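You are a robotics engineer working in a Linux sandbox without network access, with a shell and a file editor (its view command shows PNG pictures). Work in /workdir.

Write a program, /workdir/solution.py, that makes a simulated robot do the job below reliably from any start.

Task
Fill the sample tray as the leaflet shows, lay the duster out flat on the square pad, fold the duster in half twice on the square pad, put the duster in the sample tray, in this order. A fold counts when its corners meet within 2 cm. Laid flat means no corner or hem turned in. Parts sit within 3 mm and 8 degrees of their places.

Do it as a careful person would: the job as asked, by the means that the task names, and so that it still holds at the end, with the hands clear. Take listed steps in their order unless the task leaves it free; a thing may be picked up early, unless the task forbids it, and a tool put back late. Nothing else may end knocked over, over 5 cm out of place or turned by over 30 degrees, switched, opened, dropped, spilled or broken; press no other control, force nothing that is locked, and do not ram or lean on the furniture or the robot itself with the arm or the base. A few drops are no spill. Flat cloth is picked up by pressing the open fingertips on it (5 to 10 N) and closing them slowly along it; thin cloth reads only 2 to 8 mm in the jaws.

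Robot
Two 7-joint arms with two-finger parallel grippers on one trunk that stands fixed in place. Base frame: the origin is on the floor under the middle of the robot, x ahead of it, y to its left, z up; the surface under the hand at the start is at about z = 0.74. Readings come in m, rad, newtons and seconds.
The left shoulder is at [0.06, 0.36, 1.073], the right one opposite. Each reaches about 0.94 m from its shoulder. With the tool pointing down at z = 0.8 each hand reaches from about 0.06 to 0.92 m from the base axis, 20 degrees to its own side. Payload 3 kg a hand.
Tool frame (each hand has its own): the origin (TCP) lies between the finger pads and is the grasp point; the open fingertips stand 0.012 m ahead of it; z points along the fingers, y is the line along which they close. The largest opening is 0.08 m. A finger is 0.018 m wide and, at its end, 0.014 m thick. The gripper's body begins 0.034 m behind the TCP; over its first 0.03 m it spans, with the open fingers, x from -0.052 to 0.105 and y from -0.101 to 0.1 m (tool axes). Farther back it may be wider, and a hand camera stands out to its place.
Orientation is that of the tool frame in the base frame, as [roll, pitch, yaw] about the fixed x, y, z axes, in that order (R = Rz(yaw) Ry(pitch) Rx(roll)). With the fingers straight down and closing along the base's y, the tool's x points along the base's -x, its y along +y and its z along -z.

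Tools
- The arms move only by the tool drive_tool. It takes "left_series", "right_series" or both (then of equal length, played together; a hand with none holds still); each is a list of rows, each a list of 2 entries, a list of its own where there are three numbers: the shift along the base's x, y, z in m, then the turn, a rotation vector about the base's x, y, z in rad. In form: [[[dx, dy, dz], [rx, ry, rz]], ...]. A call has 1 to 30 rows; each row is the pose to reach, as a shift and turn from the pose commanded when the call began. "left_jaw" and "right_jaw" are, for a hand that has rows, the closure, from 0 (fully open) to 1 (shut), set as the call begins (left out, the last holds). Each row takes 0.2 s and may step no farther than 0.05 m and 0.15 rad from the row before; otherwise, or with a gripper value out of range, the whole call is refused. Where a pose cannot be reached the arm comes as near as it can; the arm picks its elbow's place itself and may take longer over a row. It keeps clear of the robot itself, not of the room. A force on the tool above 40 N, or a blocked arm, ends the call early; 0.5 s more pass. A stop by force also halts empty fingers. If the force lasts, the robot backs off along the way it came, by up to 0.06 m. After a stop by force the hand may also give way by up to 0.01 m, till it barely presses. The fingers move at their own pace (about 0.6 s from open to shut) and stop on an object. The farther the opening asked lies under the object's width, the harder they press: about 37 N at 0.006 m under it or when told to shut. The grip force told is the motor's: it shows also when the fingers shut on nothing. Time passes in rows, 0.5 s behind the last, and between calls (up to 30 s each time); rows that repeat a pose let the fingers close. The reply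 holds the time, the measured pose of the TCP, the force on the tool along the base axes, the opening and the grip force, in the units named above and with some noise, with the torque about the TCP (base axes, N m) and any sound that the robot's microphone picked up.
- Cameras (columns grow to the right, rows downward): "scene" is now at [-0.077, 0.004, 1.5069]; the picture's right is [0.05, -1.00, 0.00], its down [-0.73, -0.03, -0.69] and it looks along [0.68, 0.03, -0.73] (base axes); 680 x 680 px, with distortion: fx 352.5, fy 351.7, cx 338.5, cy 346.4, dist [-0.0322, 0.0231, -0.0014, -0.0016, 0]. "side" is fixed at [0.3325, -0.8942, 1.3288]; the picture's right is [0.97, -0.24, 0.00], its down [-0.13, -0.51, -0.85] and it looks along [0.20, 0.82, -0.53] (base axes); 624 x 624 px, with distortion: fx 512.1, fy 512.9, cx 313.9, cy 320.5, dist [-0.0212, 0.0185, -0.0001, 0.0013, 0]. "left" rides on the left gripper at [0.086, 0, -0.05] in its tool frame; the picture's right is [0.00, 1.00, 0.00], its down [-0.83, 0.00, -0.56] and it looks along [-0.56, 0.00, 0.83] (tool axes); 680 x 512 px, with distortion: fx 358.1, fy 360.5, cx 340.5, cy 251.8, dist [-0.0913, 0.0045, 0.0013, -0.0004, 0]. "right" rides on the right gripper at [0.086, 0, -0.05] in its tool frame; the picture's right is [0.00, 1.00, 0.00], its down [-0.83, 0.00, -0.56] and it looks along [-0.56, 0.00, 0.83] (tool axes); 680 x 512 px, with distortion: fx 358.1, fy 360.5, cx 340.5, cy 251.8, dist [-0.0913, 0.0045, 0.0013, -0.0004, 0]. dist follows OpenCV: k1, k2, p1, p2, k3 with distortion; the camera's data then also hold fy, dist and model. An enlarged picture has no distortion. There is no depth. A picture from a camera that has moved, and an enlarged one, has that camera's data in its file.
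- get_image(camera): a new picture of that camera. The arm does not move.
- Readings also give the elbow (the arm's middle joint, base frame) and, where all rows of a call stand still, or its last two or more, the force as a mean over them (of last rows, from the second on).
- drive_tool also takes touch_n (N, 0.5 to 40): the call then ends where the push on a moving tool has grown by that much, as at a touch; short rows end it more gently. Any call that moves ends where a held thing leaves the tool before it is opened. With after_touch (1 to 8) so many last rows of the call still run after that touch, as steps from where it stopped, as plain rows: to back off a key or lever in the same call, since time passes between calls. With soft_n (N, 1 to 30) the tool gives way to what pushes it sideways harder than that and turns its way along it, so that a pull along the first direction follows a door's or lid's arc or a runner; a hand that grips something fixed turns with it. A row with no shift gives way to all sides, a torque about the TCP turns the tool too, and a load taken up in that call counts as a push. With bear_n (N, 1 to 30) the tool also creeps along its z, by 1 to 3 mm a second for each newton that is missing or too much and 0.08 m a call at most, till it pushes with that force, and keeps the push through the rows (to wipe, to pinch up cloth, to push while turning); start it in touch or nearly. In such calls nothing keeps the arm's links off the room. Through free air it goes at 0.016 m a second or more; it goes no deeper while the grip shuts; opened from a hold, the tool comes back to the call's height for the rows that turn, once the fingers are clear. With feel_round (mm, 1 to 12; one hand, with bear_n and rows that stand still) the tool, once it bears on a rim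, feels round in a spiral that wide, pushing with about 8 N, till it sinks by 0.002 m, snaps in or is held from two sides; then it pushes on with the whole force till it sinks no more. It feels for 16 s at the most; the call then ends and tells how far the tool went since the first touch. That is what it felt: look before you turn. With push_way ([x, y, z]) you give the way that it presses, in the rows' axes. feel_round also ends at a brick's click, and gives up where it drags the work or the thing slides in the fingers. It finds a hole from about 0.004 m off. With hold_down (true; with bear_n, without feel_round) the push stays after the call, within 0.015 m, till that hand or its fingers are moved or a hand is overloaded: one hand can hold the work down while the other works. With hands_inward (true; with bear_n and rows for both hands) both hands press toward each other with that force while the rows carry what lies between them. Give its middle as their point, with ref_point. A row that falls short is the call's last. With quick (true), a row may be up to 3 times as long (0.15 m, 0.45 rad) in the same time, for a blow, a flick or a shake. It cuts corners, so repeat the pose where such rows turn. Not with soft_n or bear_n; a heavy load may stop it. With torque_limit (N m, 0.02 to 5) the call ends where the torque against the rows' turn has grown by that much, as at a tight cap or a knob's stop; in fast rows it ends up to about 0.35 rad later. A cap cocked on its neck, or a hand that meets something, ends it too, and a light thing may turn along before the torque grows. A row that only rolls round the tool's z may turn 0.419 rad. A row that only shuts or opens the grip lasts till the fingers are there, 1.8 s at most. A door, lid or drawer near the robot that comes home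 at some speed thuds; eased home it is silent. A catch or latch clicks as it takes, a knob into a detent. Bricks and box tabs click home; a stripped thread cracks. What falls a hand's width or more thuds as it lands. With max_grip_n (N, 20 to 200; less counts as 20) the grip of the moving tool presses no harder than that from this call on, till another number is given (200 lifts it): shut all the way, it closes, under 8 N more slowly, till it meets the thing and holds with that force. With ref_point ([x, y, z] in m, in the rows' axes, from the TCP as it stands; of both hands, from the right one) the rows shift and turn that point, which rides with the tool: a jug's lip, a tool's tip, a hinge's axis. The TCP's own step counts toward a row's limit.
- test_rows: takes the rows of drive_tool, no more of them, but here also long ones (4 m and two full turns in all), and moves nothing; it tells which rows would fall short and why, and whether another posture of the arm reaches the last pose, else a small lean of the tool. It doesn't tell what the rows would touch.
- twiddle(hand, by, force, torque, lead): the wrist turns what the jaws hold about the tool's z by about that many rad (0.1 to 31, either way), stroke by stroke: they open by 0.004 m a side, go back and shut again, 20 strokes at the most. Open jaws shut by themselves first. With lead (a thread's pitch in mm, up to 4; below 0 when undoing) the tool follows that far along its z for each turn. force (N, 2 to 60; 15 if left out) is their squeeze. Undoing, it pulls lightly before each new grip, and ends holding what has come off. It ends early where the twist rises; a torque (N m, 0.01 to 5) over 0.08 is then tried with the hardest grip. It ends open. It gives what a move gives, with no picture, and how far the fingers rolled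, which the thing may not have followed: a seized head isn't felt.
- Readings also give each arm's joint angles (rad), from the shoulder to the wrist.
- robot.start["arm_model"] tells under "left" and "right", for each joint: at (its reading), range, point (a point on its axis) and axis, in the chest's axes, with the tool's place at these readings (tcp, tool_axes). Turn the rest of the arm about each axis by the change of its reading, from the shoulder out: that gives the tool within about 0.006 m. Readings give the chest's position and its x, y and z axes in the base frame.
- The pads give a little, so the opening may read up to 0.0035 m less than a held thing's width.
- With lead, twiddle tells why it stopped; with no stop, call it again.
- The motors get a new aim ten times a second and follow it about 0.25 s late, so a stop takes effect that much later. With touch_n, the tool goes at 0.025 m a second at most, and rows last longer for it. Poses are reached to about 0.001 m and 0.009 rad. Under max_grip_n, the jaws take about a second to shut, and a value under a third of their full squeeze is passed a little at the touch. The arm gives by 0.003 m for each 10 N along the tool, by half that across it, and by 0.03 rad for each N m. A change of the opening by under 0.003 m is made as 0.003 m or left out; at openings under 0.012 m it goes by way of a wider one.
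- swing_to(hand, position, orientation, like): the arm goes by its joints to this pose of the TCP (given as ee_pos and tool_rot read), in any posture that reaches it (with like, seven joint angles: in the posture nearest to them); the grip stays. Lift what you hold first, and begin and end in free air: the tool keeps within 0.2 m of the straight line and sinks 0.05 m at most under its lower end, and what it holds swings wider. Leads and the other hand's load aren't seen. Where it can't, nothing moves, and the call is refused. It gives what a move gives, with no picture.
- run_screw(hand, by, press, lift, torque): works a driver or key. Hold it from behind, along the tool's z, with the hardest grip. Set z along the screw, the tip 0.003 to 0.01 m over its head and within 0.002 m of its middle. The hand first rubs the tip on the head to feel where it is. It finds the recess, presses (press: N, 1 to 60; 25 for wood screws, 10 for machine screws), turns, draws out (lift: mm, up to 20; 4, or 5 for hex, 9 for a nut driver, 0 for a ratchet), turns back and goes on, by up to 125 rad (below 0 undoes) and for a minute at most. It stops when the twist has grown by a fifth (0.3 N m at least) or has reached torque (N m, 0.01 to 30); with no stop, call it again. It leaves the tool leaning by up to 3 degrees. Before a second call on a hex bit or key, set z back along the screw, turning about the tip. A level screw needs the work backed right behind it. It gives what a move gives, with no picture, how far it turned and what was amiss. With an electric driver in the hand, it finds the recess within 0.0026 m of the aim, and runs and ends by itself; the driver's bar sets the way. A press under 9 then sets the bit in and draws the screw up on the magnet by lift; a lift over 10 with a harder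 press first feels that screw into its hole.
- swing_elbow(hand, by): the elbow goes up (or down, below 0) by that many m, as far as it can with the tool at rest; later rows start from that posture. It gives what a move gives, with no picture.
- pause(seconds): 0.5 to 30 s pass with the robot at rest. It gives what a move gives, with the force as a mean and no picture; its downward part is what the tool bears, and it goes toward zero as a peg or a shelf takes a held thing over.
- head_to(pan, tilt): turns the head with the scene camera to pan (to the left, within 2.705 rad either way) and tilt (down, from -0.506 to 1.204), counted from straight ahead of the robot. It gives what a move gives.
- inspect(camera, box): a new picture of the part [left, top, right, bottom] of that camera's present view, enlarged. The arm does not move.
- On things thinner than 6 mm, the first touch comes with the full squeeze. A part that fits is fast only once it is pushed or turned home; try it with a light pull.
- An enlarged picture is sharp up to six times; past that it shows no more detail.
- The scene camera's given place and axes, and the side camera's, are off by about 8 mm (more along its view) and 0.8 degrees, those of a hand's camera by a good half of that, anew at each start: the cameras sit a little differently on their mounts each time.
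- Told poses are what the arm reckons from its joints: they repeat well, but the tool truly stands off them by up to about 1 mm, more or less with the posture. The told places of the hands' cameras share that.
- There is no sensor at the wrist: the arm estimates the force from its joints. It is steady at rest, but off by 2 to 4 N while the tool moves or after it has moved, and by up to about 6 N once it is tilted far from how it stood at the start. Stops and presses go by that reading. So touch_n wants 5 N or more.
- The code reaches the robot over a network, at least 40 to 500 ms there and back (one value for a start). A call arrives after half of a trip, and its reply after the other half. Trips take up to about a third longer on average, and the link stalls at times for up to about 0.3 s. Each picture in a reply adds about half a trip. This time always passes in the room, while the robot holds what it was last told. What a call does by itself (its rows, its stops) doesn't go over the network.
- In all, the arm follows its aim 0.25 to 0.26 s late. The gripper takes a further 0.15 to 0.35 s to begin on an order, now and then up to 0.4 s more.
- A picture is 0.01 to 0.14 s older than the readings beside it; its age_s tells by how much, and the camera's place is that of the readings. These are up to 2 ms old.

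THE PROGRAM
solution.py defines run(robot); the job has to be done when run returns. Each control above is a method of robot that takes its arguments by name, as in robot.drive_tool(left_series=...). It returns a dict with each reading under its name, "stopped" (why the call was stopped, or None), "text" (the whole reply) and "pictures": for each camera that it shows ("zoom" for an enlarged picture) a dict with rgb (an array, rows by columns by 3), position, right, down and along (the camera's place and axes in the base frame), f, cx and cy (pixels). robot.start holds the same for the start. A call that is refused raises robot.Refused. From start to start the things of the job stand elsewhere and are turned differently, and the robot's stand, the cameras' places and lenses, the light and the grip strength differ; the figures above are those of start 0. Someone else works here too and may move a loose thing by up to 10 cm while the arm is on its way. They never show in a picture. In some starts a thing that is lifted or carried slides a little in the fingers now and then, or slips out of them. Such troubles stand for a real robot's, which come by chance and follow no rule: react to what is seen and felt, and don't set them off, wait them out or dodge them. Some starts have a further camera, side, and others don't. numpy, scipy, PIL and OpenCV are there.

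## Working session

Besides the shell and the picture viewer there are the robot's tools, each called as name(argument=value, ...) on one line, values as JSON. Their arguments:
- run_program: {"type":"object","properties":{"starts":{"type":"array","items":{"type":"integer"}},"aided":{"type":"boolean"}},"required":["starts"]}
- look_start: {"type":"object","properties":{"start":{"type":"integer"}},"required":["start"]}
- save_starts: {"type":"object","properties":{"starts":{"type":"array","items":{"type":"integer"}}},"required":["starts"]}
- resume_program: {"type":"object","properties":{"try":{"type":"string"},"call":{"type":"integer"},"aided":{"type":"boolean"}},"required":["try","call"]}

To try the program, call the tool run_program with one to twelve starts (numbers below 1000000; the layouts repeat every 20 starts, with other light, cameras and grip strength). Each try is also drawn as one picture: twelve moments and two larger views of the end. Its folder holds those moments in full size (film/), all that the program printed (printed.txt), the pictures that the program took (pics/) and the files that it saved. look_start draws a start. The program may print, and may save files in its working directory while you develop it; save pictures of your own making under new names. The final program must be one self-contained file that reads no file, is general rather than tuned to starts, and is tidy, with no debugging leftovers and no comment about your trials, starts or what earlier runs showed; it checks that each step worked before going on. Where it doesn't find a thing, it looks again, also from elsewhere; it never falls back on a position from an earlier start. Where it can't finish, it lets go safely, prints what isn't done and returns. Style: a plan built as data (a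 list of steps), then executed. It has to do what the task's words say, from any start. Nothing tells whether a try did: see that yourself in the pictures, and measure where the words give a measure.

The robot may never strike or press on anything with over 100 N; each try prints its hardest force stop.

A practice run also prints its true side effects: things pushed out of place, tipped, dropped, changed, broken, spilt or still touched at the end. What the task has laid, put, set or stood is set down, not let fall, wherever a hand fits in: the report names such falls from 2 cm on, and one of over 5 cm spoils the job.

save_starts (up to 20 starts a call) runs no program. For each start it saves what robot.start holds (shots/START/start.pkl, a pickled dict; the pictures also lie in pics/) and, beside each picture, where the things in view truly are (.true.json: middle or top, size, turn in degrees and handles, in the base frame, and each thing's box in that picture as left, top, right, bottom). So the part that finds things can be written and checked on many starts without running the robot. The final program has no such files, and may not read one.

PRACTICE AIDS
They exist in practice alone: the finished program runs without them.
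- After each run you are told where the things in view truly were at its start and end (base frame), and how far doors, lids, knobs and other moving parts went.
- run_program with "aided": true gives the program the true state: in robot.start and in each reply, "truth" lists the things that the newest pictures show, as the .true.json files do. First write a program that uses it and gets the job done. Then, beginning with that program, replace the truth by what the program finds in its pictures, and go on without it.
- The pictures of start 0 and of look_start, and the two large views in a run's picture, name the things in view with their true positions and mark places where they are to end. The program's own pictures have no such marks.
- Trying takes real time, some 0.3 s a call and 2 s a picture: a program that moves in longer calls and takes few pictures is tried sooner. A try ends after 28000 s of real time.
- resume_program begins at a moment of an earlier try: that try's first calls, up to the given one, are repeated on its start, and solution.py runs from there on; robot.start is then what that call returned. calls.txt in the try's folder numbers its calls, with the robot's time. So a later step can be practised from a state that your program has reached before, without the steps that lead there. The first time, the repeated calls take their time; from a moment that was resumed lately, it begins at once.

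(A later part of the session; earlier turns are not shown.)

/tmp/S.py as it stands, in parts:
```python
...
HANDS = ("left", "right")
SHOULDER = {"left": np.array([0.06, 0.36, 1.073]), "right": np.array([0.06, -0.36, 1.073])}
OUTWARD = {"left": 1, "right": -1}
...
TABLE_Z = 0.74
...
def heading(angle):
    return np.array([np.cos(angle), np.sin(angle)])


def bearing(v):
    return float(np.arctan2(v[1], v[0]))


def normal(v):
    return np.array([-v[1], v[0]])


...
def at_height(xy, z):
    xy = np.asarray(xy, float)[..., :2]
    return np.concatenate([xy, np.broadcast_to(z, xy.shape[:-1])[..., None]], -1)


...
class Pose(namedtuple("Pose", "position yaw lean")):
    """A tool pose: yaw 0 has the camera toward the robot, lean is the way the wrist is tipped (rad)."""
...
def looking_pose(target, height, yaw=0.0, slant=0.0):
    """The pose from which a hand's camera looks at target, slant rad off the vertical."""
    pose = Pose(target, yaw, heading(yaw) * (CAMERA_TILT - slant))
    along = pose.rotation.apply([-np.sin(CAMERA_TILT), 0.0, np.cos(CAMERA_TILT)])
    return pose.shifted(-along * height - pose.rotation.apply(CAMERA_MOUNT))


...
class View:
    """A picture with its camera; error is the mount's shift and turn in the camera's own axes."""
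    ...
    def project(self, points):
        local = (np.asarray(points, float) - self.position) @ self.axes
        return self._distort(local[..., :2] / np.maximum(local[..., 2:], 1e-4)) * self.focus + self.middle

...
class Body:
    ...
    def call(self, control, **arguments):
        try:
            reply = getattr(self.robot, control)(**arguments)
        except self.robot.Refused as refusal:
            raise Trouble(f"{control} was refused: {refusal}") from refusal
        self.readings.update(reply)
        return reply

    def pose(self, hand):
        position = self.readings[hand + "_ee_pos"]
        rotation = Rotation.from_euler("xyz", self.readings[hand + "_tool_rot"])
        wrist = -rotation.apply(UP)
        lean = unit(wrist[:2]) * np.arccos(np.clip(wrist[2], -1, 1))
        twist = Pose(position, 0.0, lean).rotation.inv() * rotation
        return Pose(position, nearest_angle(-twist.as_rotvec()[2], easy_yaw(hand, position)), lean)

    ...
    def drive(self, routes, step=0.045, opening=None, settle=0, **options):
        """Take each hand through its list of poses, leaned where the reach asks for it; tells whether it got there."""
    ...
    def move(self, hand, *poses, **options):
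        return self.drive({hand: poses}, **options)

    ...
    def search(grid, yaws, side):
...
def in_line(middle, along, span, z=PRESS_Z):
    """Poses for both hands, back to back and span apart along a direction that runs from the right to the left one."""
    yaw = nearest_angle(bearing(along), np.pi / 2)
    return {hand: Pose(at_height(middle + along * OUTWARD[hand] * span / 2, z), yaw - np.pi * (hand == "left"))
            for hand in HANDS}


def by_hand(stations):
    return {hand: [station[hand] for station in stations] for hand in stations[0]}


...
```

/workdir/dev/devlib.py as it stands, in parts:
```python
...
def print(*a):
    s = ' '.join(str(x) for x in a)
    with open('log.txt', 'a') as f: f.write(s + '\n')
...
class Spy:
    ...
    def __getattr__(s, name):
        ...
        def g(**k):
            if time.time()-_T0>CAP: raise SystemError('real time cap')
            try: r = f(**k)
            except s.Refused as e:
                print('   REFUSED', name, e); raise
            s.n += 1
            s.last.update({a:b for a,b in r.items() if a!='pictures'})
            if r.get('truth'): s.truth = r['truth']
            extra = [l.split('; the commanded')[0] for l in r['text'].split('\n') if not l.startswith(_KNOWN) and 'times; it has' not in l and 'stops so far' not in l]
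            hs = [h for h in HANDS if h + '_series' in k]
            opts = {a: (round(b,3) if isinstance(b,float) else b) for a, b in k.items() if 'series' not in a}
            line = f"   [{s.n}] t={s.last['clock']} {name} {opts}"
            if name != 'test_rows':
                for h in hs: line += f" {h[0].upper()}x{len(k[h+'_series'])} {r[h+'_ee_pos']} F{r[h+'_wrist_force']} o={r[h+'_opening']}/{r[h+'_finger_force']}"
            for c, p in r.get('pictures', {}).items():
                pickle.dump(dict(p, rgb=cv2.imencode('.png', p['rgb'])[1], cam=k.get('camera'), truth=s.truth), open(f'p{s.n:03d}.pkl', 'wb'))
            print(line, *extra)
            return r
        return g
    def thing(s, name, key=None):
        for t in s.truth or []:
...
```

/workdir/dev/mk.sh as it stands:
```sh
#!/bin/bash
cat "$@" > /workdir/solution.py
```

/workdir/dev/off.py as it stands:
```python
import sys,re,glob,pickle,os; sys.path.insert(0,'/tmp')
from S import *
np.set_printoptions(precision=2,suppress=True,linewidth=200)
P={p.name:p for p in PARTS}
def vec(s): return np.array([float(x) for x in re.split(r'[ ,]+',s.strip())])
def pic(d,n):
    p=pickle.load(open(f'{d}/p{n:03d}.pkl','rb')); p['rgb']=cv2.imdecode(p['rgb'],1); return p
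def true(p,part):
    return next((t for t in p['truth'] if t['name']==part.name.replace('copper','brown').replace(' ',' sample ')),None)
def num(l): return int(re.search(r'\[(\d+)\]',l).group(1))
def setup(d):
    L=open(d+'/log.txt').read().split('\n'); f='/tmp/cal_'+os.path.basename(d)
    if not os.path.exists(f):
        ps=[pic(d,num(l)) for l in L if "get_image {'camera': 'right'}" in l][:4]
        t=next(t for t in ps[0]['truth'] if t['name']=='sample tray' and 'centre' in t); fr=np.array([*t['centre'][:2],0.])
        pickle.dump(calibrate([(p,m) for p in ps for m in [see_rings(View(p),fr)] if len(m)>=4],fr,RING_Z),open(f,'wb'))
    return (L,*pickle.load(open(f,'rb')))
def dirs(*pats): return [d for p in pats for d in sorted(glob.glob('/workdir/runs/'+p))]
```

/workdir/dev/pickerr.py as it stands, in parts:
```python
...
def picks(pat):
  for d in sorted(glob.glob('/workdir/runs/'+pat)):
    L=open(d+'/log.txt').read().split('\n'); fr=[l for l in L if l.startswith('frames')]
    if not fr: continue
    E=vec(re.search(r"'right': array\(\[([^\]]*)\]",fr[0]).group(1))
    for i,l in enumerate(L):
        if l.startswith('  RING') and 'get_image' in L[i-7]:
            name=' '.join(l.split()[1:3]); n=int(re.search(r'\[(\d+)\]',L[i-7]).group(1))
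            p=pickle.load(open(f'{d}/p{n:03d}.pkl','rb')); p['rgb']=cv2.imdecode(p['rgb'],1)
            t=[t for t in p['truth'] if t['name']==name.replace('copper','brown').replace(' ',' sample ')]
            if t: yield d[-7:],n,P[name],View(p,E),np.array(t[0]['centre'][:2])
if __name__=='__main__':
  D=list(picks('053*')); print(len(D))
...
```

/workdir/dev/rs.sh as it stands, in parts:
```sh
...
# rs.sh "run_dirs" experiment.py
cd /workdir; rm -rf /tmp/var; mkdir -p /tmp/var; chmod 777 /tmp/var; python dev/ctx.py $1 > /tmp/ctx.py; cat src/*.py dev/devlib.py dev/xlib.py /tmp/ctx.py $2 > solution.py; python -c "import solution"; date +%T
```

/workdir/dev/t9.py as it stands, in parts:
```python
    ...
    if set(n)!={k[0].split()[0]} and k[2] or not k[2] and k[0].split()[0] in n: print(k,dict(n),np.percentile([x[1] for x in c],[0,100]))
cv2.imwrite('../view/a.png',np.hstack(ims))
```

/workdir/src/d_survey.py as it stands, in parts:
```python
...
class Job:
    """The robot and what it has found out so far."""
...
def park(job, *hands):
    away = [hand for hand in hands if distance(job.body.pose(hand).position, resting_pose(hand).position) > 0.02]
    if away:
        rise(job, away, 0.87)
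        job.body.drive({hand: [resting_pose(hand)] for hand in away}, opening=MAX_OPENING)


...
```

```bash
cd /workdir; python dev/rel.py '056_start4[14679]' '056_start53' '056_start60' '055_start[45][27]' | grep -v -E "AHEAD|ahead|opened|pinched" | cut -c1-150
```

```text
== 056_start41 6 None
   NOTE tray [ 0.5003 -0.1093 -0.0002] [(0.1, 0.92), (0.0, 0.97), (0.4, 0 
  flat 267 F sides 268 267 264 260 diag 377 372 z 12 3 8 11
   swept S (-5,8,z7/6) (1,4,z3/6) len 268,264
    S (-4,9,z9/10) (2,4,z3/11) len 268,263
   swept P h28 d28 (-3,-2,7) (3,-1,15) (-2,16,11) (1,-12,7)
    P h27 d27 (-2,-3,4) (4,-2,14) (-2,16,8) (1,-11,4)
   carried P h26 d26 (-1,5,10) (5,-10,20) (-8,12,16) (3,-6,10)
    P h26 d26 (-5,3,8) (8,-10,17) (-5,13,16) (2,-7,7)
    P h26 d26 (-5,3,7) (9,-9,15) (-5,13,14) (2,-7,6)
== 056_start44 5 None
   NOTE tray [ 0.5997 -0.2586  0.0009] [(0.1, 0.89), (0.1, 0.96), (5.9, 0 
  flat 275 F sides 261 268 259 264 diag 371 373 z 3 3 3 3
   swept S (-4,4,z12/3) (0,3,z17/3) len 260,259
    S (-10,4,z16/3) (-2,3,z19/3) len 260,259
   swept P h11 d18 (-6,-1,6) (6,2,6) (2,5,17) (-2,-5,3)
    P h11 d18 (-6,1,5) (5,4,4) (4,-1,20) (-3,-3,3)
   carried P h15 d20 (-7,0,9) (3,4,9) (7,-4,22) (-4,2,6)
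    P h14 d19 (-7,-1,8) (4,3,8) (7,-4,21) (-4,1,6)
    P h14 d19 (-6,-1,8) (4,3,7) (8,-4,20) (-4,1,6)
== 056_start46 0 offset
   NOTE tray [ 0.5002 -0.1592  0.0008] [(0.1, 0.94), (0.1, 0.97), (0.4, 0 
  flat 314 F sides 258 260 264 259 diag 375 361 z 7 4 10 7
   swept S (-4,-1,z6/11) (-16,0,z3/3) len 259,258
    S (-4,-2,z6/15) (-16,0,z3/3) len 260,258
   swept P h31 d31 (4,8,7) (12,6,3) (1,-8,3) (-16,-8,3)
    P h31 d31 (6,6,9) (10,8,3) (0,-7,3) (-16,-7,3)
   Could not fold the duster in half again: the corners do not meet. 
  flat 448 F sides 262 264 259 265 diag 371 371 z 3 9 10 4
   swept S (2,-4,z3/7) (-3,-5,z6/4) len 264,263
    S (3,-3,z3/12) (-3,-5,z7/8) len 264,262
   swept P h19 d20 (3,-8,3) (0,3,14) (-2,10,11) (0,-4,6)
    P h19 d21 (3,-8,3) (0,3,13) (-2,10,12) (0,-4,6)
   carried P h14 d16 (3,1,7) (1,1,18) (-3,6,16) (0,-8,9)
    P h15 d17 (1,-1,6) (1,1,17) (-2,7,16) (0,-8,9)
    P h16 d18 (1,-1,6) (2,1,15) (-2,8,15) (0,-8,8)
   Could not settle the duster in the tray: it does not lie folded in the 
== 056_start47 2 offset
   Could not seat the yellow lens: it does not go into its hole. 
   NOTE tray [ 0.6507 -0.2104 -0.0004] [(0.0, 0.93), (0.1, 0.97), (0.4, 0 
   NOTE tray [ 0.6505 -0.2103  0.    ] [(0.1, 0.93), (0.1, 0.97), (0.4, 0 
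  flat 455 F sides 257 266 262 261 diag 366 373 z 19 6 12 7
   swept S (-9,3,z4/5) (-8,-6,z3/3) len 263,254
    S (-9,3,z5/8) (-9,-6,z3/7) len 264,255
   swept P h21 d21 (-8,-6,4) (1,4,7) (5,10,4) (1,-8,3)
    P h21 d21 (-8,-6,4) (1,5,8) (6,10,7) (1,-8,3)
   carried P h14 d17 (-5,2,7) (5,-4,16) (-1,8,16) (2,-6,6)
    P h16 d19 (-5,-1,7) (5,-2,15) (-1,9,16) (2,-7,6)
    P h16 d17 (-5,-1,7) (5,-1,12) (-1,9,12) (2,-7,6)
== 056_start49 8 None
   NOTE tray [ 0.4996 -0.3093  0.0006] [(0.1, 0.9), (0.1, 0.96), (0.5, 0. 
  flat 271 F sides 264 256 264 264 diag 371 370 z 8 14 7 5
   swept S (-1,-1,z3/10) (-2,-3,z11/12) len 266,264
    S (1,-1,z3/13) (-1,-3,z11/13) len 266,264
   swept P h26 d26 (3,-10,3) (-3,6,9) (-4,14,6) (4,-10,5)
    P h26 d26 (3,-10,3) (-2,6,7) (-4,14,6) (4,-10,5)
   Could not fold the duster in half again: the corners do not meet. 
  flat 649 F sides 260 260 256 258 diag 373 359 z 10 3 4 17
   swept S (-8,4,z10/11) (-22,-13,z5/15) len 262,245
    S (-9,2,z10/14) (-23,-12,z5/15) len 262,248
   swept P h30 d31 (1,-6,9) (10,-7,11) (6,7,18) (-17,6,20)
    P h28 d30 (2,-5,7) (10,-6,9) (6,8,13) (-16,4,20)
   carried P h26 d28 (2,-3,8) (10,-1,13) (4,6,21) (-16,-2,23)
    P h24 d26 (0,-3,8) (10,-1,12) (5,6,21) (-14,-1,23)
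    P h23 d25 (0,-3,8) (10,0,12) (4,6,18) (-14,-2,21)
== 056_start53 10 None
   NOTE tray [ 0.599  -0.1094  0.0002] [(0.1, 0.92), (0.1, 0.97), (0.5, 0 
  flat 408 F sides 261 261 265 260 diag 373 367 z 3 3 10 5
   Could not fold the duster in half: the hands cannot get down to the du 
  flat 417 F sides 261 261 265 260 diag 373 367 z 3 3 10 5
   swept S (2,1,z3/20) (-7,1,z3/11) len 262,262
    S (8,-2,z3/18) (-4,0,z3/17) len 262,264
   swept P h33 d44 (-2,2,3) (-4,-18,39) (8,13,10) (-4,3,12)
    P h25 d37 (-2,0,3) (0,-13,33) (7,11,6) (-4,1,9)
   carried P h22 d33 (-3,2,6) (1,-12,36) (6,10,14) (-4,0,14)
    P h20 d30 (-4,2,6) (3,-10,33) (5,10,12) (-5,-1,13)
    P h16 d21 (-4,1,6) (5,-7,22) (5,9,8) (-5,-2,9)
   Could not settle the duster in the tray: it does not lie folded in the 
  flat 683 F sides 254 264 264 253 diag 370 362 z 16 15 7 9
   Could not fold the duster in half: the hands cannot get down to the du 
  flat 692 F sides 254 264 264 253 diag 370 362 z 16 15 7 9
   Could not fold the duster in half: the hands cannot get down to the du 
  flat 701 F sides 254 264 264 253 diag 370 362 z 16 15 7 9
   Could not fold the duster in half: the hands cannot get down to the du 
  flat 710 F sides 254 264 264 253 diag 370 362 z 16 15 7 9
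   Could not fold the duster in half: the duster slipped or the hands wer 
== 056_start60 11 None
   NOTE tray [ 0.5979 -0.1101  0.0009] [(0.1, 0.93), (0.0, 0.97), (0.3, 0 
  flat 256 F sides 250 264 258 253 diag 357 368 z 27 5 7 20
   swept S (-19,-14,z16/15) (-12,3,z7/11) len 261,244
    S (-18,-13,z16/14) (-11,3,z9/15) len 259,244
   swept P h23 d24 (-12,0,15) (4,10,4) (10,-6,9) (-2,-4,7)
    P h22 d25 (-11,0,19) (3,10,3) (10,-6,7) (-2,-3,3)
  flat 684 F sides 257 258 259 256 diag 372 356 z 3 13 3 15
   Could not fold the duster in half: the hands cannot get down to the du 
  flat 693 F sides 257 258 259 256 diag 372 356 z 3 13 3 15
   Could not fold the duster in half: the hands cannot get down to the du 
  flat 701 F sides 257 258 259 256 diag 372 356 z 3 13 3 15
   Could not fold the duster in half: the hands cannot get down to the du 
  flat 709 F sides 257 258 259 256 diag 372 356 z 3 13 3 15
   Could not fold the duster in half: the hands cannot get down to the du 
  flat 718 F sides 257 258 259 256 diag 372 356 z 3 13 3 15
   Could not fold the duster in half: the hands cannot get down to the du 
== 055_start42
  flat 326 F sides 266 267 259 261 diag 376 369 z 3 7 3 10
   swept S (2,1,z15/9) (0,1,z9/3) len 261,261
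    S (-4,1,z17/9) (1,2,z7/3) len 259,260
   swept P h14 d23 (-3,-4,15) (2,9,23) (0,1,31) (0,-5,9)
    P h15 d16 (1,-6,9) (-1,10,15) (0,0,21) (-1,-4,7)
   carried P h14 d16 (2,-5,13) (-2,8,21) (2,-4,25) (-2,1,12)
    P h14 d17 (3,-5,12) (-3,8,21) (2,-3,26) (-2,0,12)
    P h15 d17 (3,-6,10) (-3,8,17) (3,-3,22) (-2,1,10)
== 055_start47
== 055_start57
  flat 384 F sides 262 263 265 258 diag 374 367 z 12 3 9 10
   swept S (-11,-2,z8/18) (-13,-1,z4/3) len 258,257
    S (-12,-5,z5/19) (-13,-1,z4/3) len 260,256
   swept P h23 d24 (-11,6,7) (6,7,3) (9,-6,3) (-5,-8,3)
    P h23 d25 (-11,6,13) (6,8,3) (9,-6,3) (-5,-8,3)
   carried P h18 d22 (-8,-3,18) (4,9,10) (10,-3,6) (-7,-2,6)
    P h18 d21 (-8,-2,17) (4,9,10) (10,-3,6) (-8,-3,6)
    P h18 d20 (-8,-1,13) (4,8,8) (10,-4,6) (-8,-4,6)
```

```bash
cd /workdir/dev; cat zoomc.py; grep -c ZOOM ../runs/056*/log.txt ../runs/055_start{42,57}/log.txt
```

```text
import sys
import os
from looks import *
# zoomc.py RUN_start corner half px cols n1 n2 ...
d='/workdir/runs/'+sys.argv[1]; E=errs(d); k=int(sys.argv[2]); half=float(sys.argv[3]); px=int(sys.argv[4]); cols=int(sys.argv[5])
ims=[];lb=[]
for n in sys.argv[6:]:
    p=load(f'{d}/p{int(n):03d}.pkl'); v=View(p,E[p['cam']]); t=thing(p,'duster'); c=np.array(t['own_corners'][k] if k>=0 else t['centre'])
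    im,P=draw(v,None,c[:2],half,px)
    for q in t['own_corners']: cv2.drawMarker(im,P(np.array(q)),(255,0,255),0,6)
    ims.append(im[::-1,::-1]); lb.append(f"{n} z{(c[2]-0.74)*1000:.0f}")
sheet(os.environ.get('OUT','a.png'),ims,cols,None,lb)
../runs/056_start41/log.txt:4
../runs/056_start43/log.txt:0
../runs/056_start44/log.txt:4
../runs/056_start46/log.txt:5
../runs/056_start47/log.txt:4
../runs/056_start49/log.txt:6
../runs/056_start50/log.txt:2
../runs/056_start51/log.txt:0
../runs/056_start53/log.txt:3
../runs/056_start55/log.txt:0
../runs/056_start58/log.txt:2
../runs/056_start60/log.txt:3
../runs/055_start42/log.txt:4
../runs/055_start57/log.txt:4
```

```bash
cd /workdir/dev; cat > zs.py <<'EOF'
# zs.py stage(1,2,3) cols px globs: raw corner zooms with true corners
from off import *
def camerr(d):
    l=next(l for l in open(d+'/log.txt') if l.startswith('frames')); return {h:vec(re.search(h+r"': array\(\[([^\]]*)\]",l).group(1)) for h in HANDS}
def zooms(d,stage):
    st=0
    for l in open(d+'/log.txt'):
        if l.startswith('STEP'): st=2 if 'half again' in l else 1 if 'in half' in l else 3
        if l.startswith('  ZOOM') and st==stage: yield int(l.split()[1])
if __name__=='__main__':
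    stage,cols,px=map(int,sys.argv[1:4]); ims=[]
    for d in dirs(*sys.argv[4:]):
        for n in zooms(d,stage):
            p=pic(d,n); v=View(p,camerr(d)[p['cam']]); c=np.array(next(t for t in p['truth'] if t['name']=='duster')['own_corners'])
            im=np.ascontiguousarray(p['rgb'][...,::-1])
            for q in c:
                a=v.project(q); cv2.circle(im,tuple(int(x) for x in a),5,(255,0,0),2); cv2.putText(im,'%d'%round((q[2]-.74)*1000),(int(a[0])+8,int(a[1])),0,.8,(255,0,0),2)
            h,w=im.shape[:2]; im=cv2.resize(im[:,(w-h)//2:(w+h)//2],(px,px),interpolation=cv2.INTER_AREA); cv2.putText(im,d[-2:]+':%d'%n,(3,14),0,.5,(0,0,0),1); ims.append(im)
    ims+=[ims[0]*0]*(-len(ims)%cols); cv2.imwrite('../view/a.png',np.vstack([np.hstack(ims[i:i+cols]) for i in range(0,len(ims),cols)]))
EOF
python zs.py 1 6 250 '056*' '055_start42' '055_start57'; cp ../view/a.png ../view/b.png; python zs.py 2 4 330 '056*' '055_start42' '055_start57'
```

```text
(no output)
```

View /workdir/view/b.png

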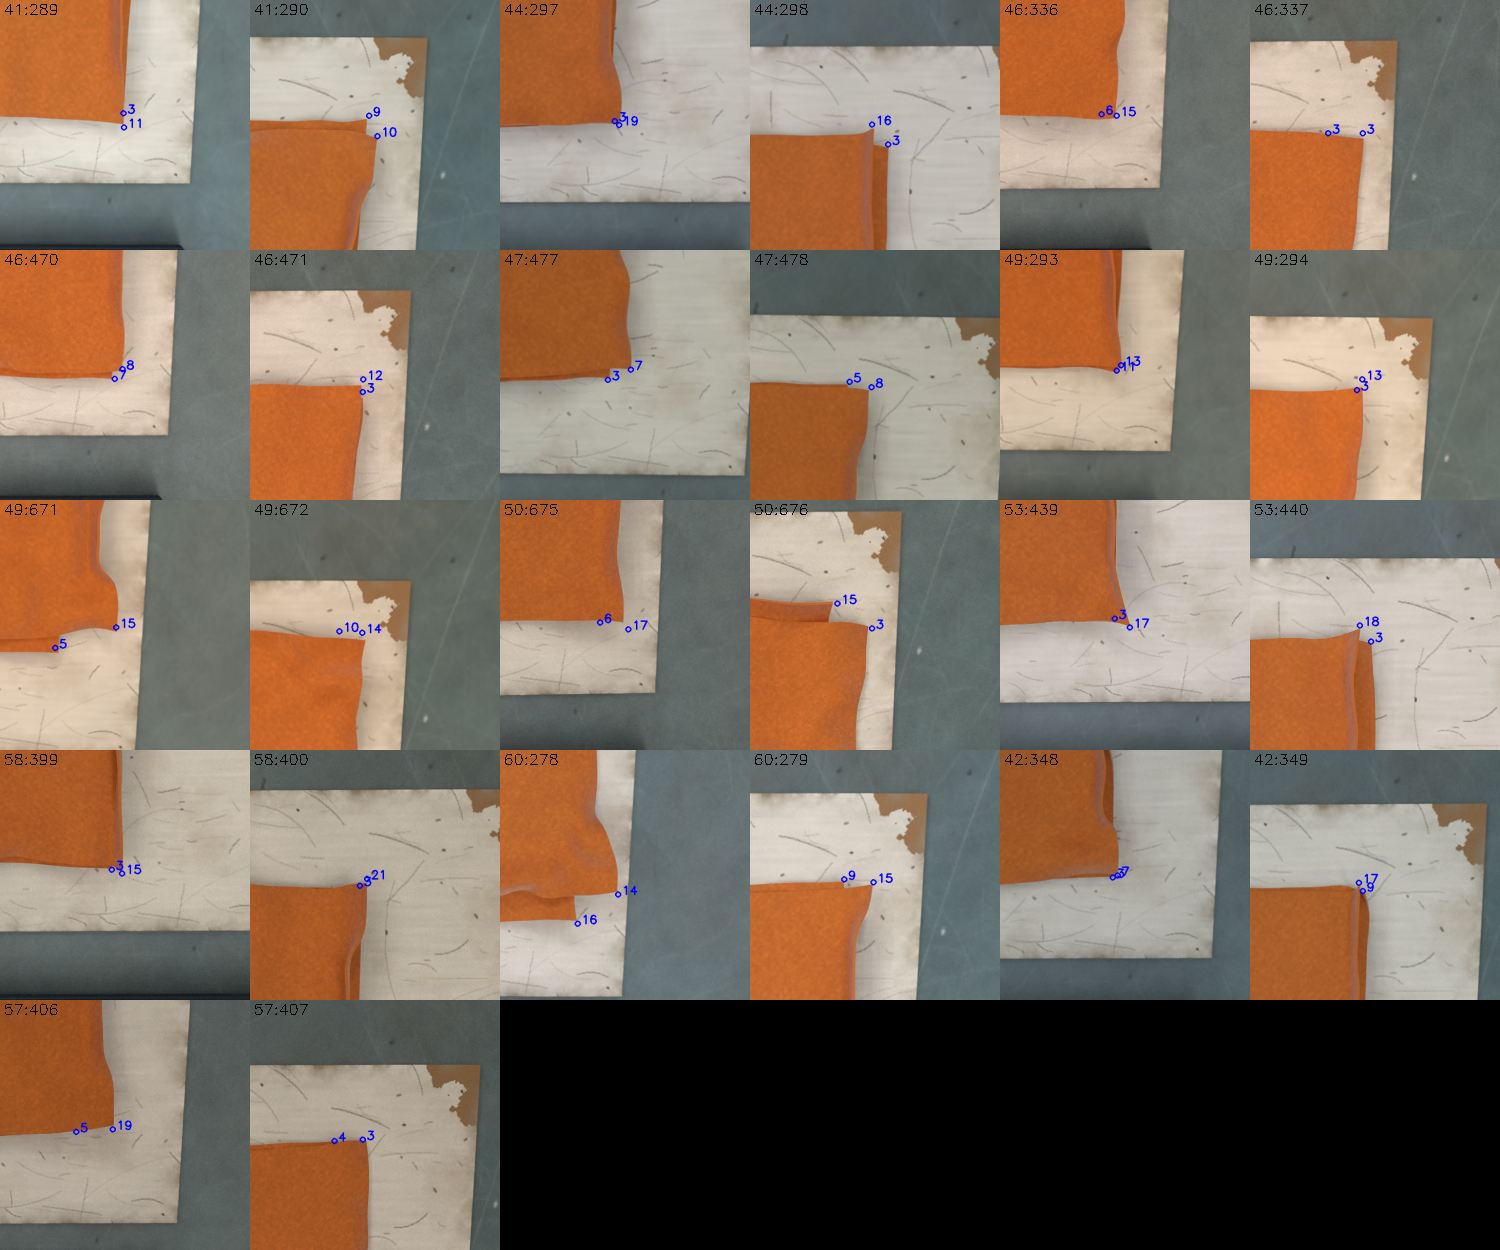

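View /workdir/view/a.png

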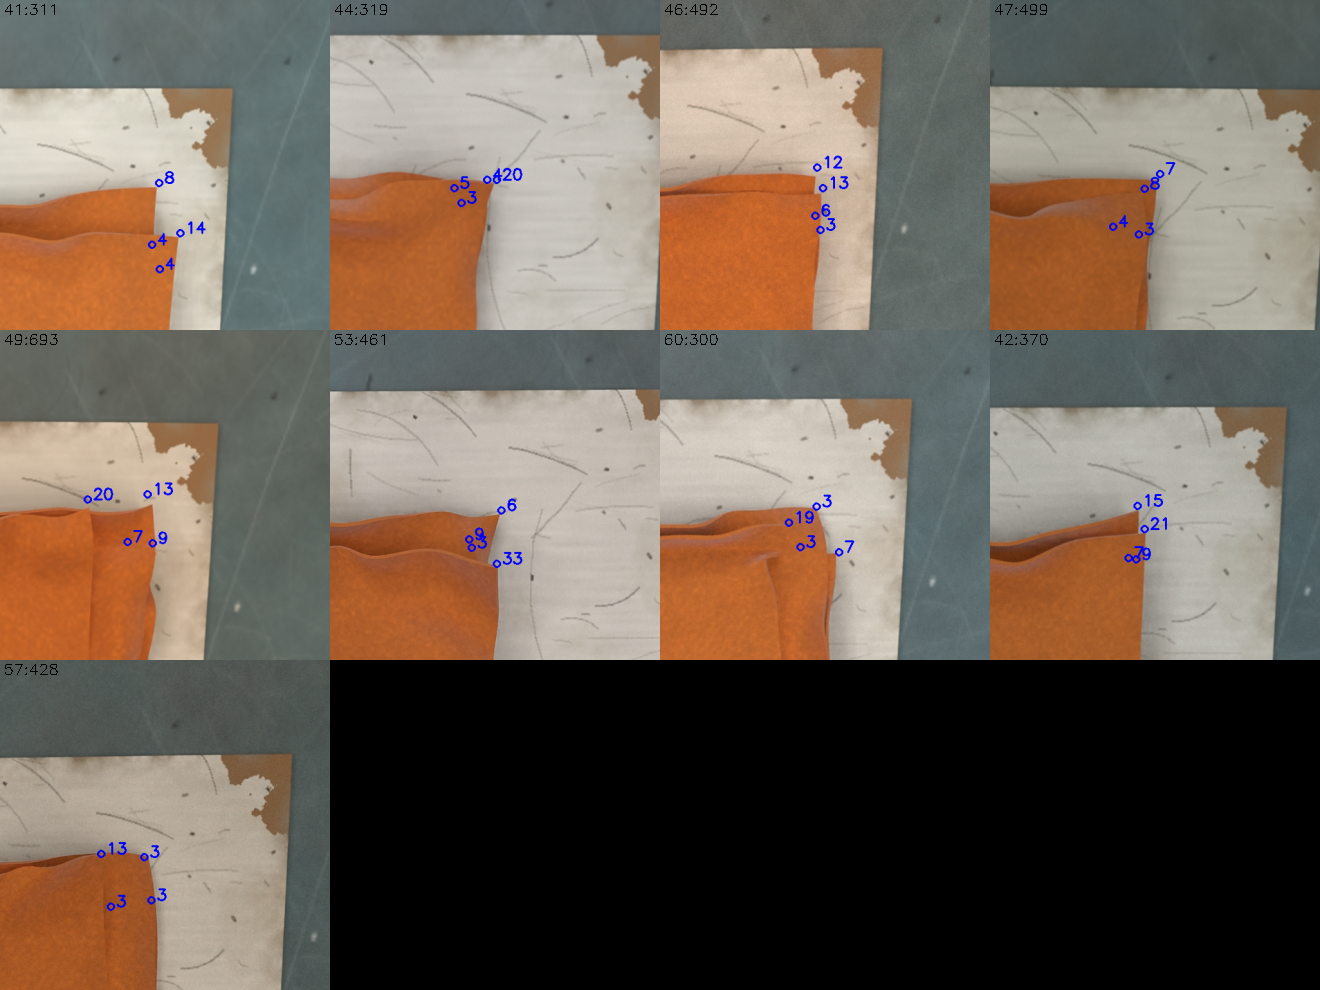

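```bash
cd /workdir; python - <<'EOF'
s=open('dev/devlib.py').read()
s=s.replace("""            print(line, *extra)
""","""            print(line, *extra)
            if hs or name.startswith('swing'): open('joints.txt','a').write(f"{s.n} "+' | '.join(f"{r[h+'_joint angles']} e{r[h+'_elbow']} p{r[h+'_ee_pos']} r{r[h+'_tool_rot']}" for h in HANDS)+'\\n')
""")
open('dev/devlib.py','w').write(s)
EOF
cat > dev/x.py <<'EOF'
def show(job,tag):
    b=job.body; print('J',tag,'t%.0f'%b.readings['clock'],*[f"{np.round(b.readings[h+'_joint angles'],1).tolist()} ez{b.readings[h+'_elbow'][2]:.2f} ey{b.readings[h+'_elbow'][1]:.2f}" for h in HANDS])
def reset(job,h):
    b=job.body; p=b.pose(h); way=bearing(p.position[:2]-SHOULDER[h][:2])
    like=[-OUTWARD[h]*way,0.0,0.0,2.0,0.0,1.0,OUTWARD[h]*(p.yaw-way)]
    try: r=b.call('swing_to',hand=h,position=b.readings[h+'_ee_pos'],orientation=b.readings[h+'_tool_rot'],like=like); print('J  swing',r['text'].split('\n')[-3:][0][:200])
    except Trouble as e: print('J',e)
@dev
def run(robot):
    job=Job(robot); b=job.body; job.pad=np.array([.6,.225,0.]); park(job,*HANDS); show(job,'park')
    Z=0.09
    for k in range(4):
        near=job.pad[:2]; yaw=-np.pi/2
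        b.drive({'left':[looking_pose(at_height(near+heading(yaw)*.07,TABLE_Z),.45,yaw,.15)],'right':[Pose([.52,-.195,.95],np.pi/2)]}); show(job,'look')
        if k==3:
            for h in HANDS: reset(job,h)
            show(job,'reset')
        b.move('left',Pose([.55,.3,.85],0.5)); show(job,'pinch')
        x,y=.48,.19
        b.move('left',Pose([.58,.25,.95],.5),Pose([.6,.22,1.15],.5),Pose([x,y-.09,1.15],-np.pi/2),*[Pose([x,y+a,TABLE_Z+h+Z*(h<.1)],-np.pi/2) for a,h in ((-0.08, 0.35), (0.03, 0.29), (0.26, 0.07), (0.32, 0.045))]); show(job,'trail')
        b.move('right',looking_pose(np.array([x,y+.05,TABLE_Z]),.3,np.pi/2,.35)); show(job,'tiplook')
        b.move('right',Pose([x,y+.03,.85],np.pi/2+.8)); show(job,'tip')
        way=heading(-.4); end=np.array([.64,.275]); start=end-way*.27
        b.drive(by_hand([in_line(start,normal(way),.28,1.0)])); show(job,'spread')
        b.drive(by_hand([{h:p._replace(lean=way*.3) for h,p in in_line(end,normal(way),.28,.86).items()}])); show(job,'land')
        if k==2:
            b.drive(by_hand([in_line(np.array([.47,.225]),Y,.177,.85)])); show(job,'fold')
            for h in HANDS: r=b.call('swing_elbow',hand=h,by=0.3)
            show(job,'elbow')
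        b.drive({h:[Pose(at_height(b.pose(h).position,1.02),b.pose(h).yaw)] for h in HANDS})
    b.drive(by_hand([in_line(np.array([.47,.225]),Y,.177,.85)])); show(job,'fold')
    park(job,*HANDS); show(job,'park')
    for h in HANDS: reset(job,h)
    show(job,'reset')
EOF
dev/mk.sh src/*.py dev/devlib.py dev/x.py
```

```text
(no output)
```

run_program(starts=[0], aided=true)

```text
start 0: the program ran to its end; ended at 138 s after 47 calls; force stops 0; side effects: none; picture: runs/057_start0/film.png
truly, at the start (base frame, m): gold sample reflector middle [0.425, -0.36, 0.754], turned -36.0 degrees; white sample reflector middle [0.524, -0.363, 0.754], turned -171.0 degrees; silver sample reflector middle [0.629, -0.297, 0.754], turned -92.0 degrees; brown sample reflector middle [0.779, -0.44, 0.754], turned -75.0 degrees; black sample reflector middle [0.79, -0.361, 0.754], turned -107.0 degrees; blue sample lens middle [0.816, -0.209, 0.751], turned 6.0 degrees; pink sample lens middle [0.667, -0.404, 0.751], turned 147.0 degrees; red sample lens middle [0.707, -0.334, 0.751], turned 170.0 degrees; purple sample lens middle [0.43, -0.474, 0.751], turned 30.0 degrees; yellow sample lens middle [0.508, -0.426, 0.751], turned 78.0 degrees; green sample lens middle [0.795, -0.297, 0.751], turned 84.0 degrees; duster middle [0.693, 0.518, 0.754], its own corners [[0.639, 0.593, 0.741], [0.629, 0.509, 0.741], [0.766, 0.445, 0.742], [0.812, 0.573, 0.741]], 36% lying open; square pad top [0.6, 0.225, 0.742], turned -90.0 degrees; sample tray top [0.667, -0.11, 0.745], turned -90.0 degrees; sample tray middle [0.6, -0.11, 0.754], turned -90.0 degrees
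truly, at the end (base frame, m): gold sample reflector middle [0.425, -0.36, 0.754], turned -36.0 degrees; white sample reflector middle [0.524, -0.363, 0.754], turned -171.0 degrees; silver sample reflector middle [0.629, -0.297, 0.754], turned -92.0 degrees; brown sample reflector middle [0.779, -0.44, 0.754], turned -75.0 degrees; black sample reflector middle [0.79, -0.361, 0.754], turned -107.0 degrees; blue sample lens middle [0.816, -0.209, 0.751], turned 6.0 degrees; pink sample lens middle [0.667, -0.404, 0.751], turned 147.0 degrees; red sample lens middle [0.707, -0.334, 0.751], turned 170.0 degrees; purple sample lens middle [0.43, -0.474, 0.751], turned 30.0 degrees; yellow sample lens middle [0.508, -0.426, 0.751], turned 78.0 degrees; green sample lens middle [0.795, -0.297, 0.751], turned 84.0 degrees; duster middle [0.693, 0.518, 0.754], its own corners [[0.639, 0.593, 0.741], [0.629, 0.509, 0.741], [0.766, 0.445, 0.742], [0.812, 0.573, 0.741]], 36% lying open; square pad top [0.6, 0.225, 0.742], turned -90.0 degrees; sample tray top [0.667, -0.11, 0.745], turned -90.0 degrees
```

```bash
cd /workdir; grep -E "^J|out of reach|swing_|Error" runs/057_start0/log.txt | sed -E 's/.*(left|right) hand out of reach.*can:/   OOR \1/' | cut -c1-200
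```

```text
J park t3 [-0.2, -0.4, -0.4, 2.6, -0.2, 1.0, -1.2] ez1.39 ey0.38 [-0.2, -0.4, -0.5, 2.6, -0.2, 1.0, -1.2] ez1.39 ey-0.38
J look t7 [0.3, 0.2, 0.2, 1.8, -0.4, 1.4, -1.0] ez1.37 ey0.30 [0.4, 0.0, -0.0, 2.4, 0.0, 0.7, -1.2] ez1.39 ey-0.33
J pinch t11 [0.1, 0.2, 0.0, 2.4, 0.0, 0.5, 0.6] ez1.36 ey0.34 [0.4, 0.0, -0.0, 2.4, 0.0, 0.7, -1.2] ez1.39 ey-0.33
J trail t20 [0.0, 0.1, -0.4, 2.6, 0.1, 0.5, -2.0] ez1.38 ey0.39 [0.4, 0.0, -0.0, 2.4, 0.0, 0.7, -1.2] ez1.39 ey-0.33
J tiplook t23 [0.0, 0.1, -0.4, 2.6, 0.1, 0.5, -2.0] ez1.38 ey0.39 [0.9, 0.8, 0.2, 1.2, -0.3, 1.4, -0.5] ez1.25 ey-0.14
J tip t25 [0.0, 0.1, -0.4, 2.6, 0.1, 0.5, -2.0] ez1.38 ey0.39 [0.7, 0.8, 0.3, 1.5, -0.3, 0.9, -1.3] ez1.23 ey-0.16
J spread t27 [0.0, -0.3, -0.4, 2.6, -0.2, 0.9, -2.2] ez1.40 ey0.39 [1.0, 0.4, 0.2, 1.7, -0.1, 1.1, 0.0] ez1.32 ey-0.18
J land t29 [0.2, 0.7, -0.3, 1.6, 0.0, 1.1, -2.0] ez1.27 ey0.34 [0.6, 0.9, 0.2, 1.2, 0.1, 1.1, -0.5] ez1.20 ey-0.19
J look t34 [0.6, 0.2, -0.1, 1.8, -0.4, 1.4, -1.0] ez1.37 ey0.30 [0.3, 0.0, 0.0, 2.4, 0.0, 0.7, -1.2] ez1.39 ey-0.33
J pinch t39 [0.4, 0.3, -0.3, 2.4, 0.2, 0.5, 0.5] ez1.36 ey0.32 [0.3, 0.0, 0.0, 2.4, 0.0, 0.7, -1.2] ez1.39 ey-0.33
J trail t48 [0.4, 0.1, -0.7, 2.6, 0.1, 0.5, -2.0] ez1.38 ey0.38 [0.3, 0.0, 0.0, 2.4, 0.0, 0.7, -1.2] ez1.39 ey-0.33
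J tiplook t51 [0.4, 0.1, -0.7, 2.6, 0.1, 0.5, -2.0] ez1.38 ey0.37 [0.8, 0.8, 0.2, 1.2, -0.3, 1.4, -0.5] ez1.25 ey-0.14
J tip t53 [0.4, 0.1, -0.7, 2.6, 0.1, 0.5, -2.0] ez1.38 ey0.37 [0.7, 0.8, 0.4, 1.5, -0.3, 0.9, -1.2] ez1.23 ey-0.16
J spread t56 [0.4, -0.4, -0.7, 2.6, -0.4, 0.9, -2.1] ez1.39 ey0.44 [0.9, 0.4, 0.3, 1.7, -0.1, 1.1, 0.1] ez1.32 ey-0.18
J land t59 [0.4, 0.7, -0.5, 1.6, 0.2, 1.2, -2.2] ez1.26 ey0.29 [0.6, 0.9, 0.2, 1.2, 0.1, 1.2, -0.5] ez1.20 ey-0.19
J look t63 [1.0, 0.2, -0.6, 1.8, -0.3, 1.4, -1.1] ez1.37 ey0.27 [0.3, 0.0, 0.1, 2.4, 0.0, 0.7, -1.2] ez1.39 ey-0.33
J pinch t68 [0.8, 0.3, -0.7, 2.4, 0.4, 0.5, 0.3] ez1.35 ey0.28 [0.3, 0.0, 0.1, 2.4, -0.0, 0.7, -1.2] ez1.39 ey-0.33
J trail t77 [1.5, -0.3, -1.9, 2.6, -0.5, 0.6, -1.6] ez1.37 ey0.48 [0.3, 0.0, 0.1, 2.4, -0.0, 0.7, -1.2] ez1.39 ey-0.33
J tiplook t80 [1.5, -0.3, -1.9, 2.6, -0.5, 0.6, -1.6] ez1.37 ey0.48 [0.8, 0.8, 0.2, 1.2, -0.3, 1.4, -0.5] ez1.24 ey-0.14
J tip t82 [1.5, -0.3, -1.9, 2.6, -0.5, 0.6, -1.6] ez1.37 ey0.48 [0.6, 0.8, 0.4, 1.5, -0.4, 0.9, -1.2] ez1.23 ey-0.17
J spread t85 [0.7, -0.6, -1.0, 2.6, -0.6, 1.0, -1.9] ez1.36 ey0.51 [0.9, 0.4, 0.3, 1.7, -0.1, 1.1, 0.1] ez1.32 ey-0.18
J land t88 [0.6, 0.9, -0.8, 1.6, 0.5, 1.2, -2.3] ez1.23 ey0.25 [0.5, 0.9, 0.3, 1.2, 0.0, 1.2, -0.5] ez1.20 ey-0.19
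J fold t91 [0.9, 0.1, -0.7, 2.7, 0.2, 0.4, -1.6] ez1.38 ey0.33 [0.6, 0.6, 0.3, 1.8, -0.2, 0.7, -0.6] ez1.29 ey-0.20
   OOR left row 1
   OOR right row 1
J elbow t93 [0.9, 0.1, -0.7, 2.7, 0.2, 0.4, -1.6] ez1.38 ey0.33 [0.6, 0.6, 0.3, 1.8, -0.2, 0.7, -0.6] ez1.29 ey-0.20
J look t98 [0.9, 0.2, -0.5, 1.8, -0.3, 1.4, -1.1] ez1.37 ey0.28 [0.2, 0.0, 0.1, 2.4, 0.0, 0.7, -1.2] ez1.39 ey-0.33
   [33] t=100.2 swing_to {'hand': 'left', 'position': [0.6002, 0.1681, 1.1023], 'orientation': [-3.138, -0.452, 1.571], 'like': [0.34133425731920986, 0.0, 0.0, 2.0, 0.0, 1.0, -1.2284323437909395]}
J  swing chest position: [-0.0001, 0.0001, 1.0729]
   [34] t=101.8 swing_to {'hand': 'right', 'position': [0.5183, -0.1929, 0.9509], 'orientation': [-3.141, 0.003, -1.571], 'like': [0.34962919206965415, 0.0, 0.0, 2.0, 0.0, 1.0, -1.2209625725390616]}
J  swing chest position: [-0.0001, 0.0001, 1.0729]
J reset t102 [0.7, 0.2, -0.2, 1.8, -0.4, 1.4, -1.0] ez1.37 ey0.29 [0.2, 0.0, 0.1, 2.4, 0.0, 0.7, -1.2] ez1.39 ey-0.33
J pinch t106 [0.5, 0.3, -0.4, 2.4, 0.2, 0.5, 0.5] ez1.36 ey0.31 [0.2, 0.0, 0.1, 2.4, 0.0, 0.7, -1.2] ez1.39 ey-0.33
J trail t115 [0.5, 0.1, -0.8, 2.6, 0.2, 0.5, -2.0] ez1.38 ey0.37 [0.2, -0.0, 0.1, 2.4, 0.0, 0.7, -1.2] ez1.39 ey-0.33
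J tiplook t117 [0.5, 0.1, -0.8, 2.6, 0.2, 0.5, -2.0] ez1.38 ey0.37 [0.8, 0.8, 0.2, 1.2, -0.3, 1.4, -0.5] ez1.24 ey-0.14
J tip t120 [0.5, 0.1, -0.8, 2.6, 0.2, 0.5, -2.0] ez1.38 ey0.37 [0.6, 0.8, 0.4, 1.5, -0.4, 0.9, -1.2] ez1.23 ey-0.16
J spread t122 [0.4, -0.4, -0.8, 2.6, -0.4, 0.9, -2.0] ez1.38 ey0.45 [0.9, 0.4, 0.3, 1.7, -0.1, 1.1, 0.1] ez1.32 ey-0.18
J land t125 [0.5, 0.8, -0.6, 1.6, 0.3, 1.2, -2.2] ez1.25 ey0.28 [0.5, 0.9, 0.3, 1.2, 0.1, 1.1, -0.5] ez1.20 ey-0.19
J fold t129 [0.8, 0.1, -0.7, 2.7, 0.2, 0.4, -1.6] ez1.38 ey0.33 [0.7, 0.6, 0.2, 1.9, -0.2, 0.7, -0.6] ez1.29 ey-0.20
J park t135 [0.2, -0.6, -0.8, 2.6, -0.5, 1.0, -1.0] ez1.37 ey0.44 [-0.2, -0.4, -0.4, 2.6, -0.2, 1.0, -1.2] ez1.39 ey-0.38
   [46] t=136.7 swing_to {'hand': 'left', 'position': [0.3798, 0.6004, 1.0295], 'orientation': [3.138, -0.005, 2.44], 'like': [-0.6446008883938754, 0.0, 0.0, 2.0, 0.0, 1.0, -1.3462025236460153]}
J  swing chest position: [-0.0001, 0.0001, 1.0729]
   [47] t=137.6 swing_to {'hand': 'right', 'position': [0.38, -0.5999, 1.0296], 'orientation': [-3.142, -0.007, -2.44], 'like': [-0.6433010787914516, 0.0, 0.0, 2.0, 0.0, 1.0, -1.3448923066629677]}
J  swing chest position: [-0.0002, -0.0001, 1.0729]
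J reset t138 [-0.1, -0.5, -0.5, 2.6, -0.3, 1.0, -1.1] ez1.39 ey0.39 [-0.1, -0.4, -0.5, 2.6, -0.3, 1.0, -1.1] ez1.39 ey-0.39
```

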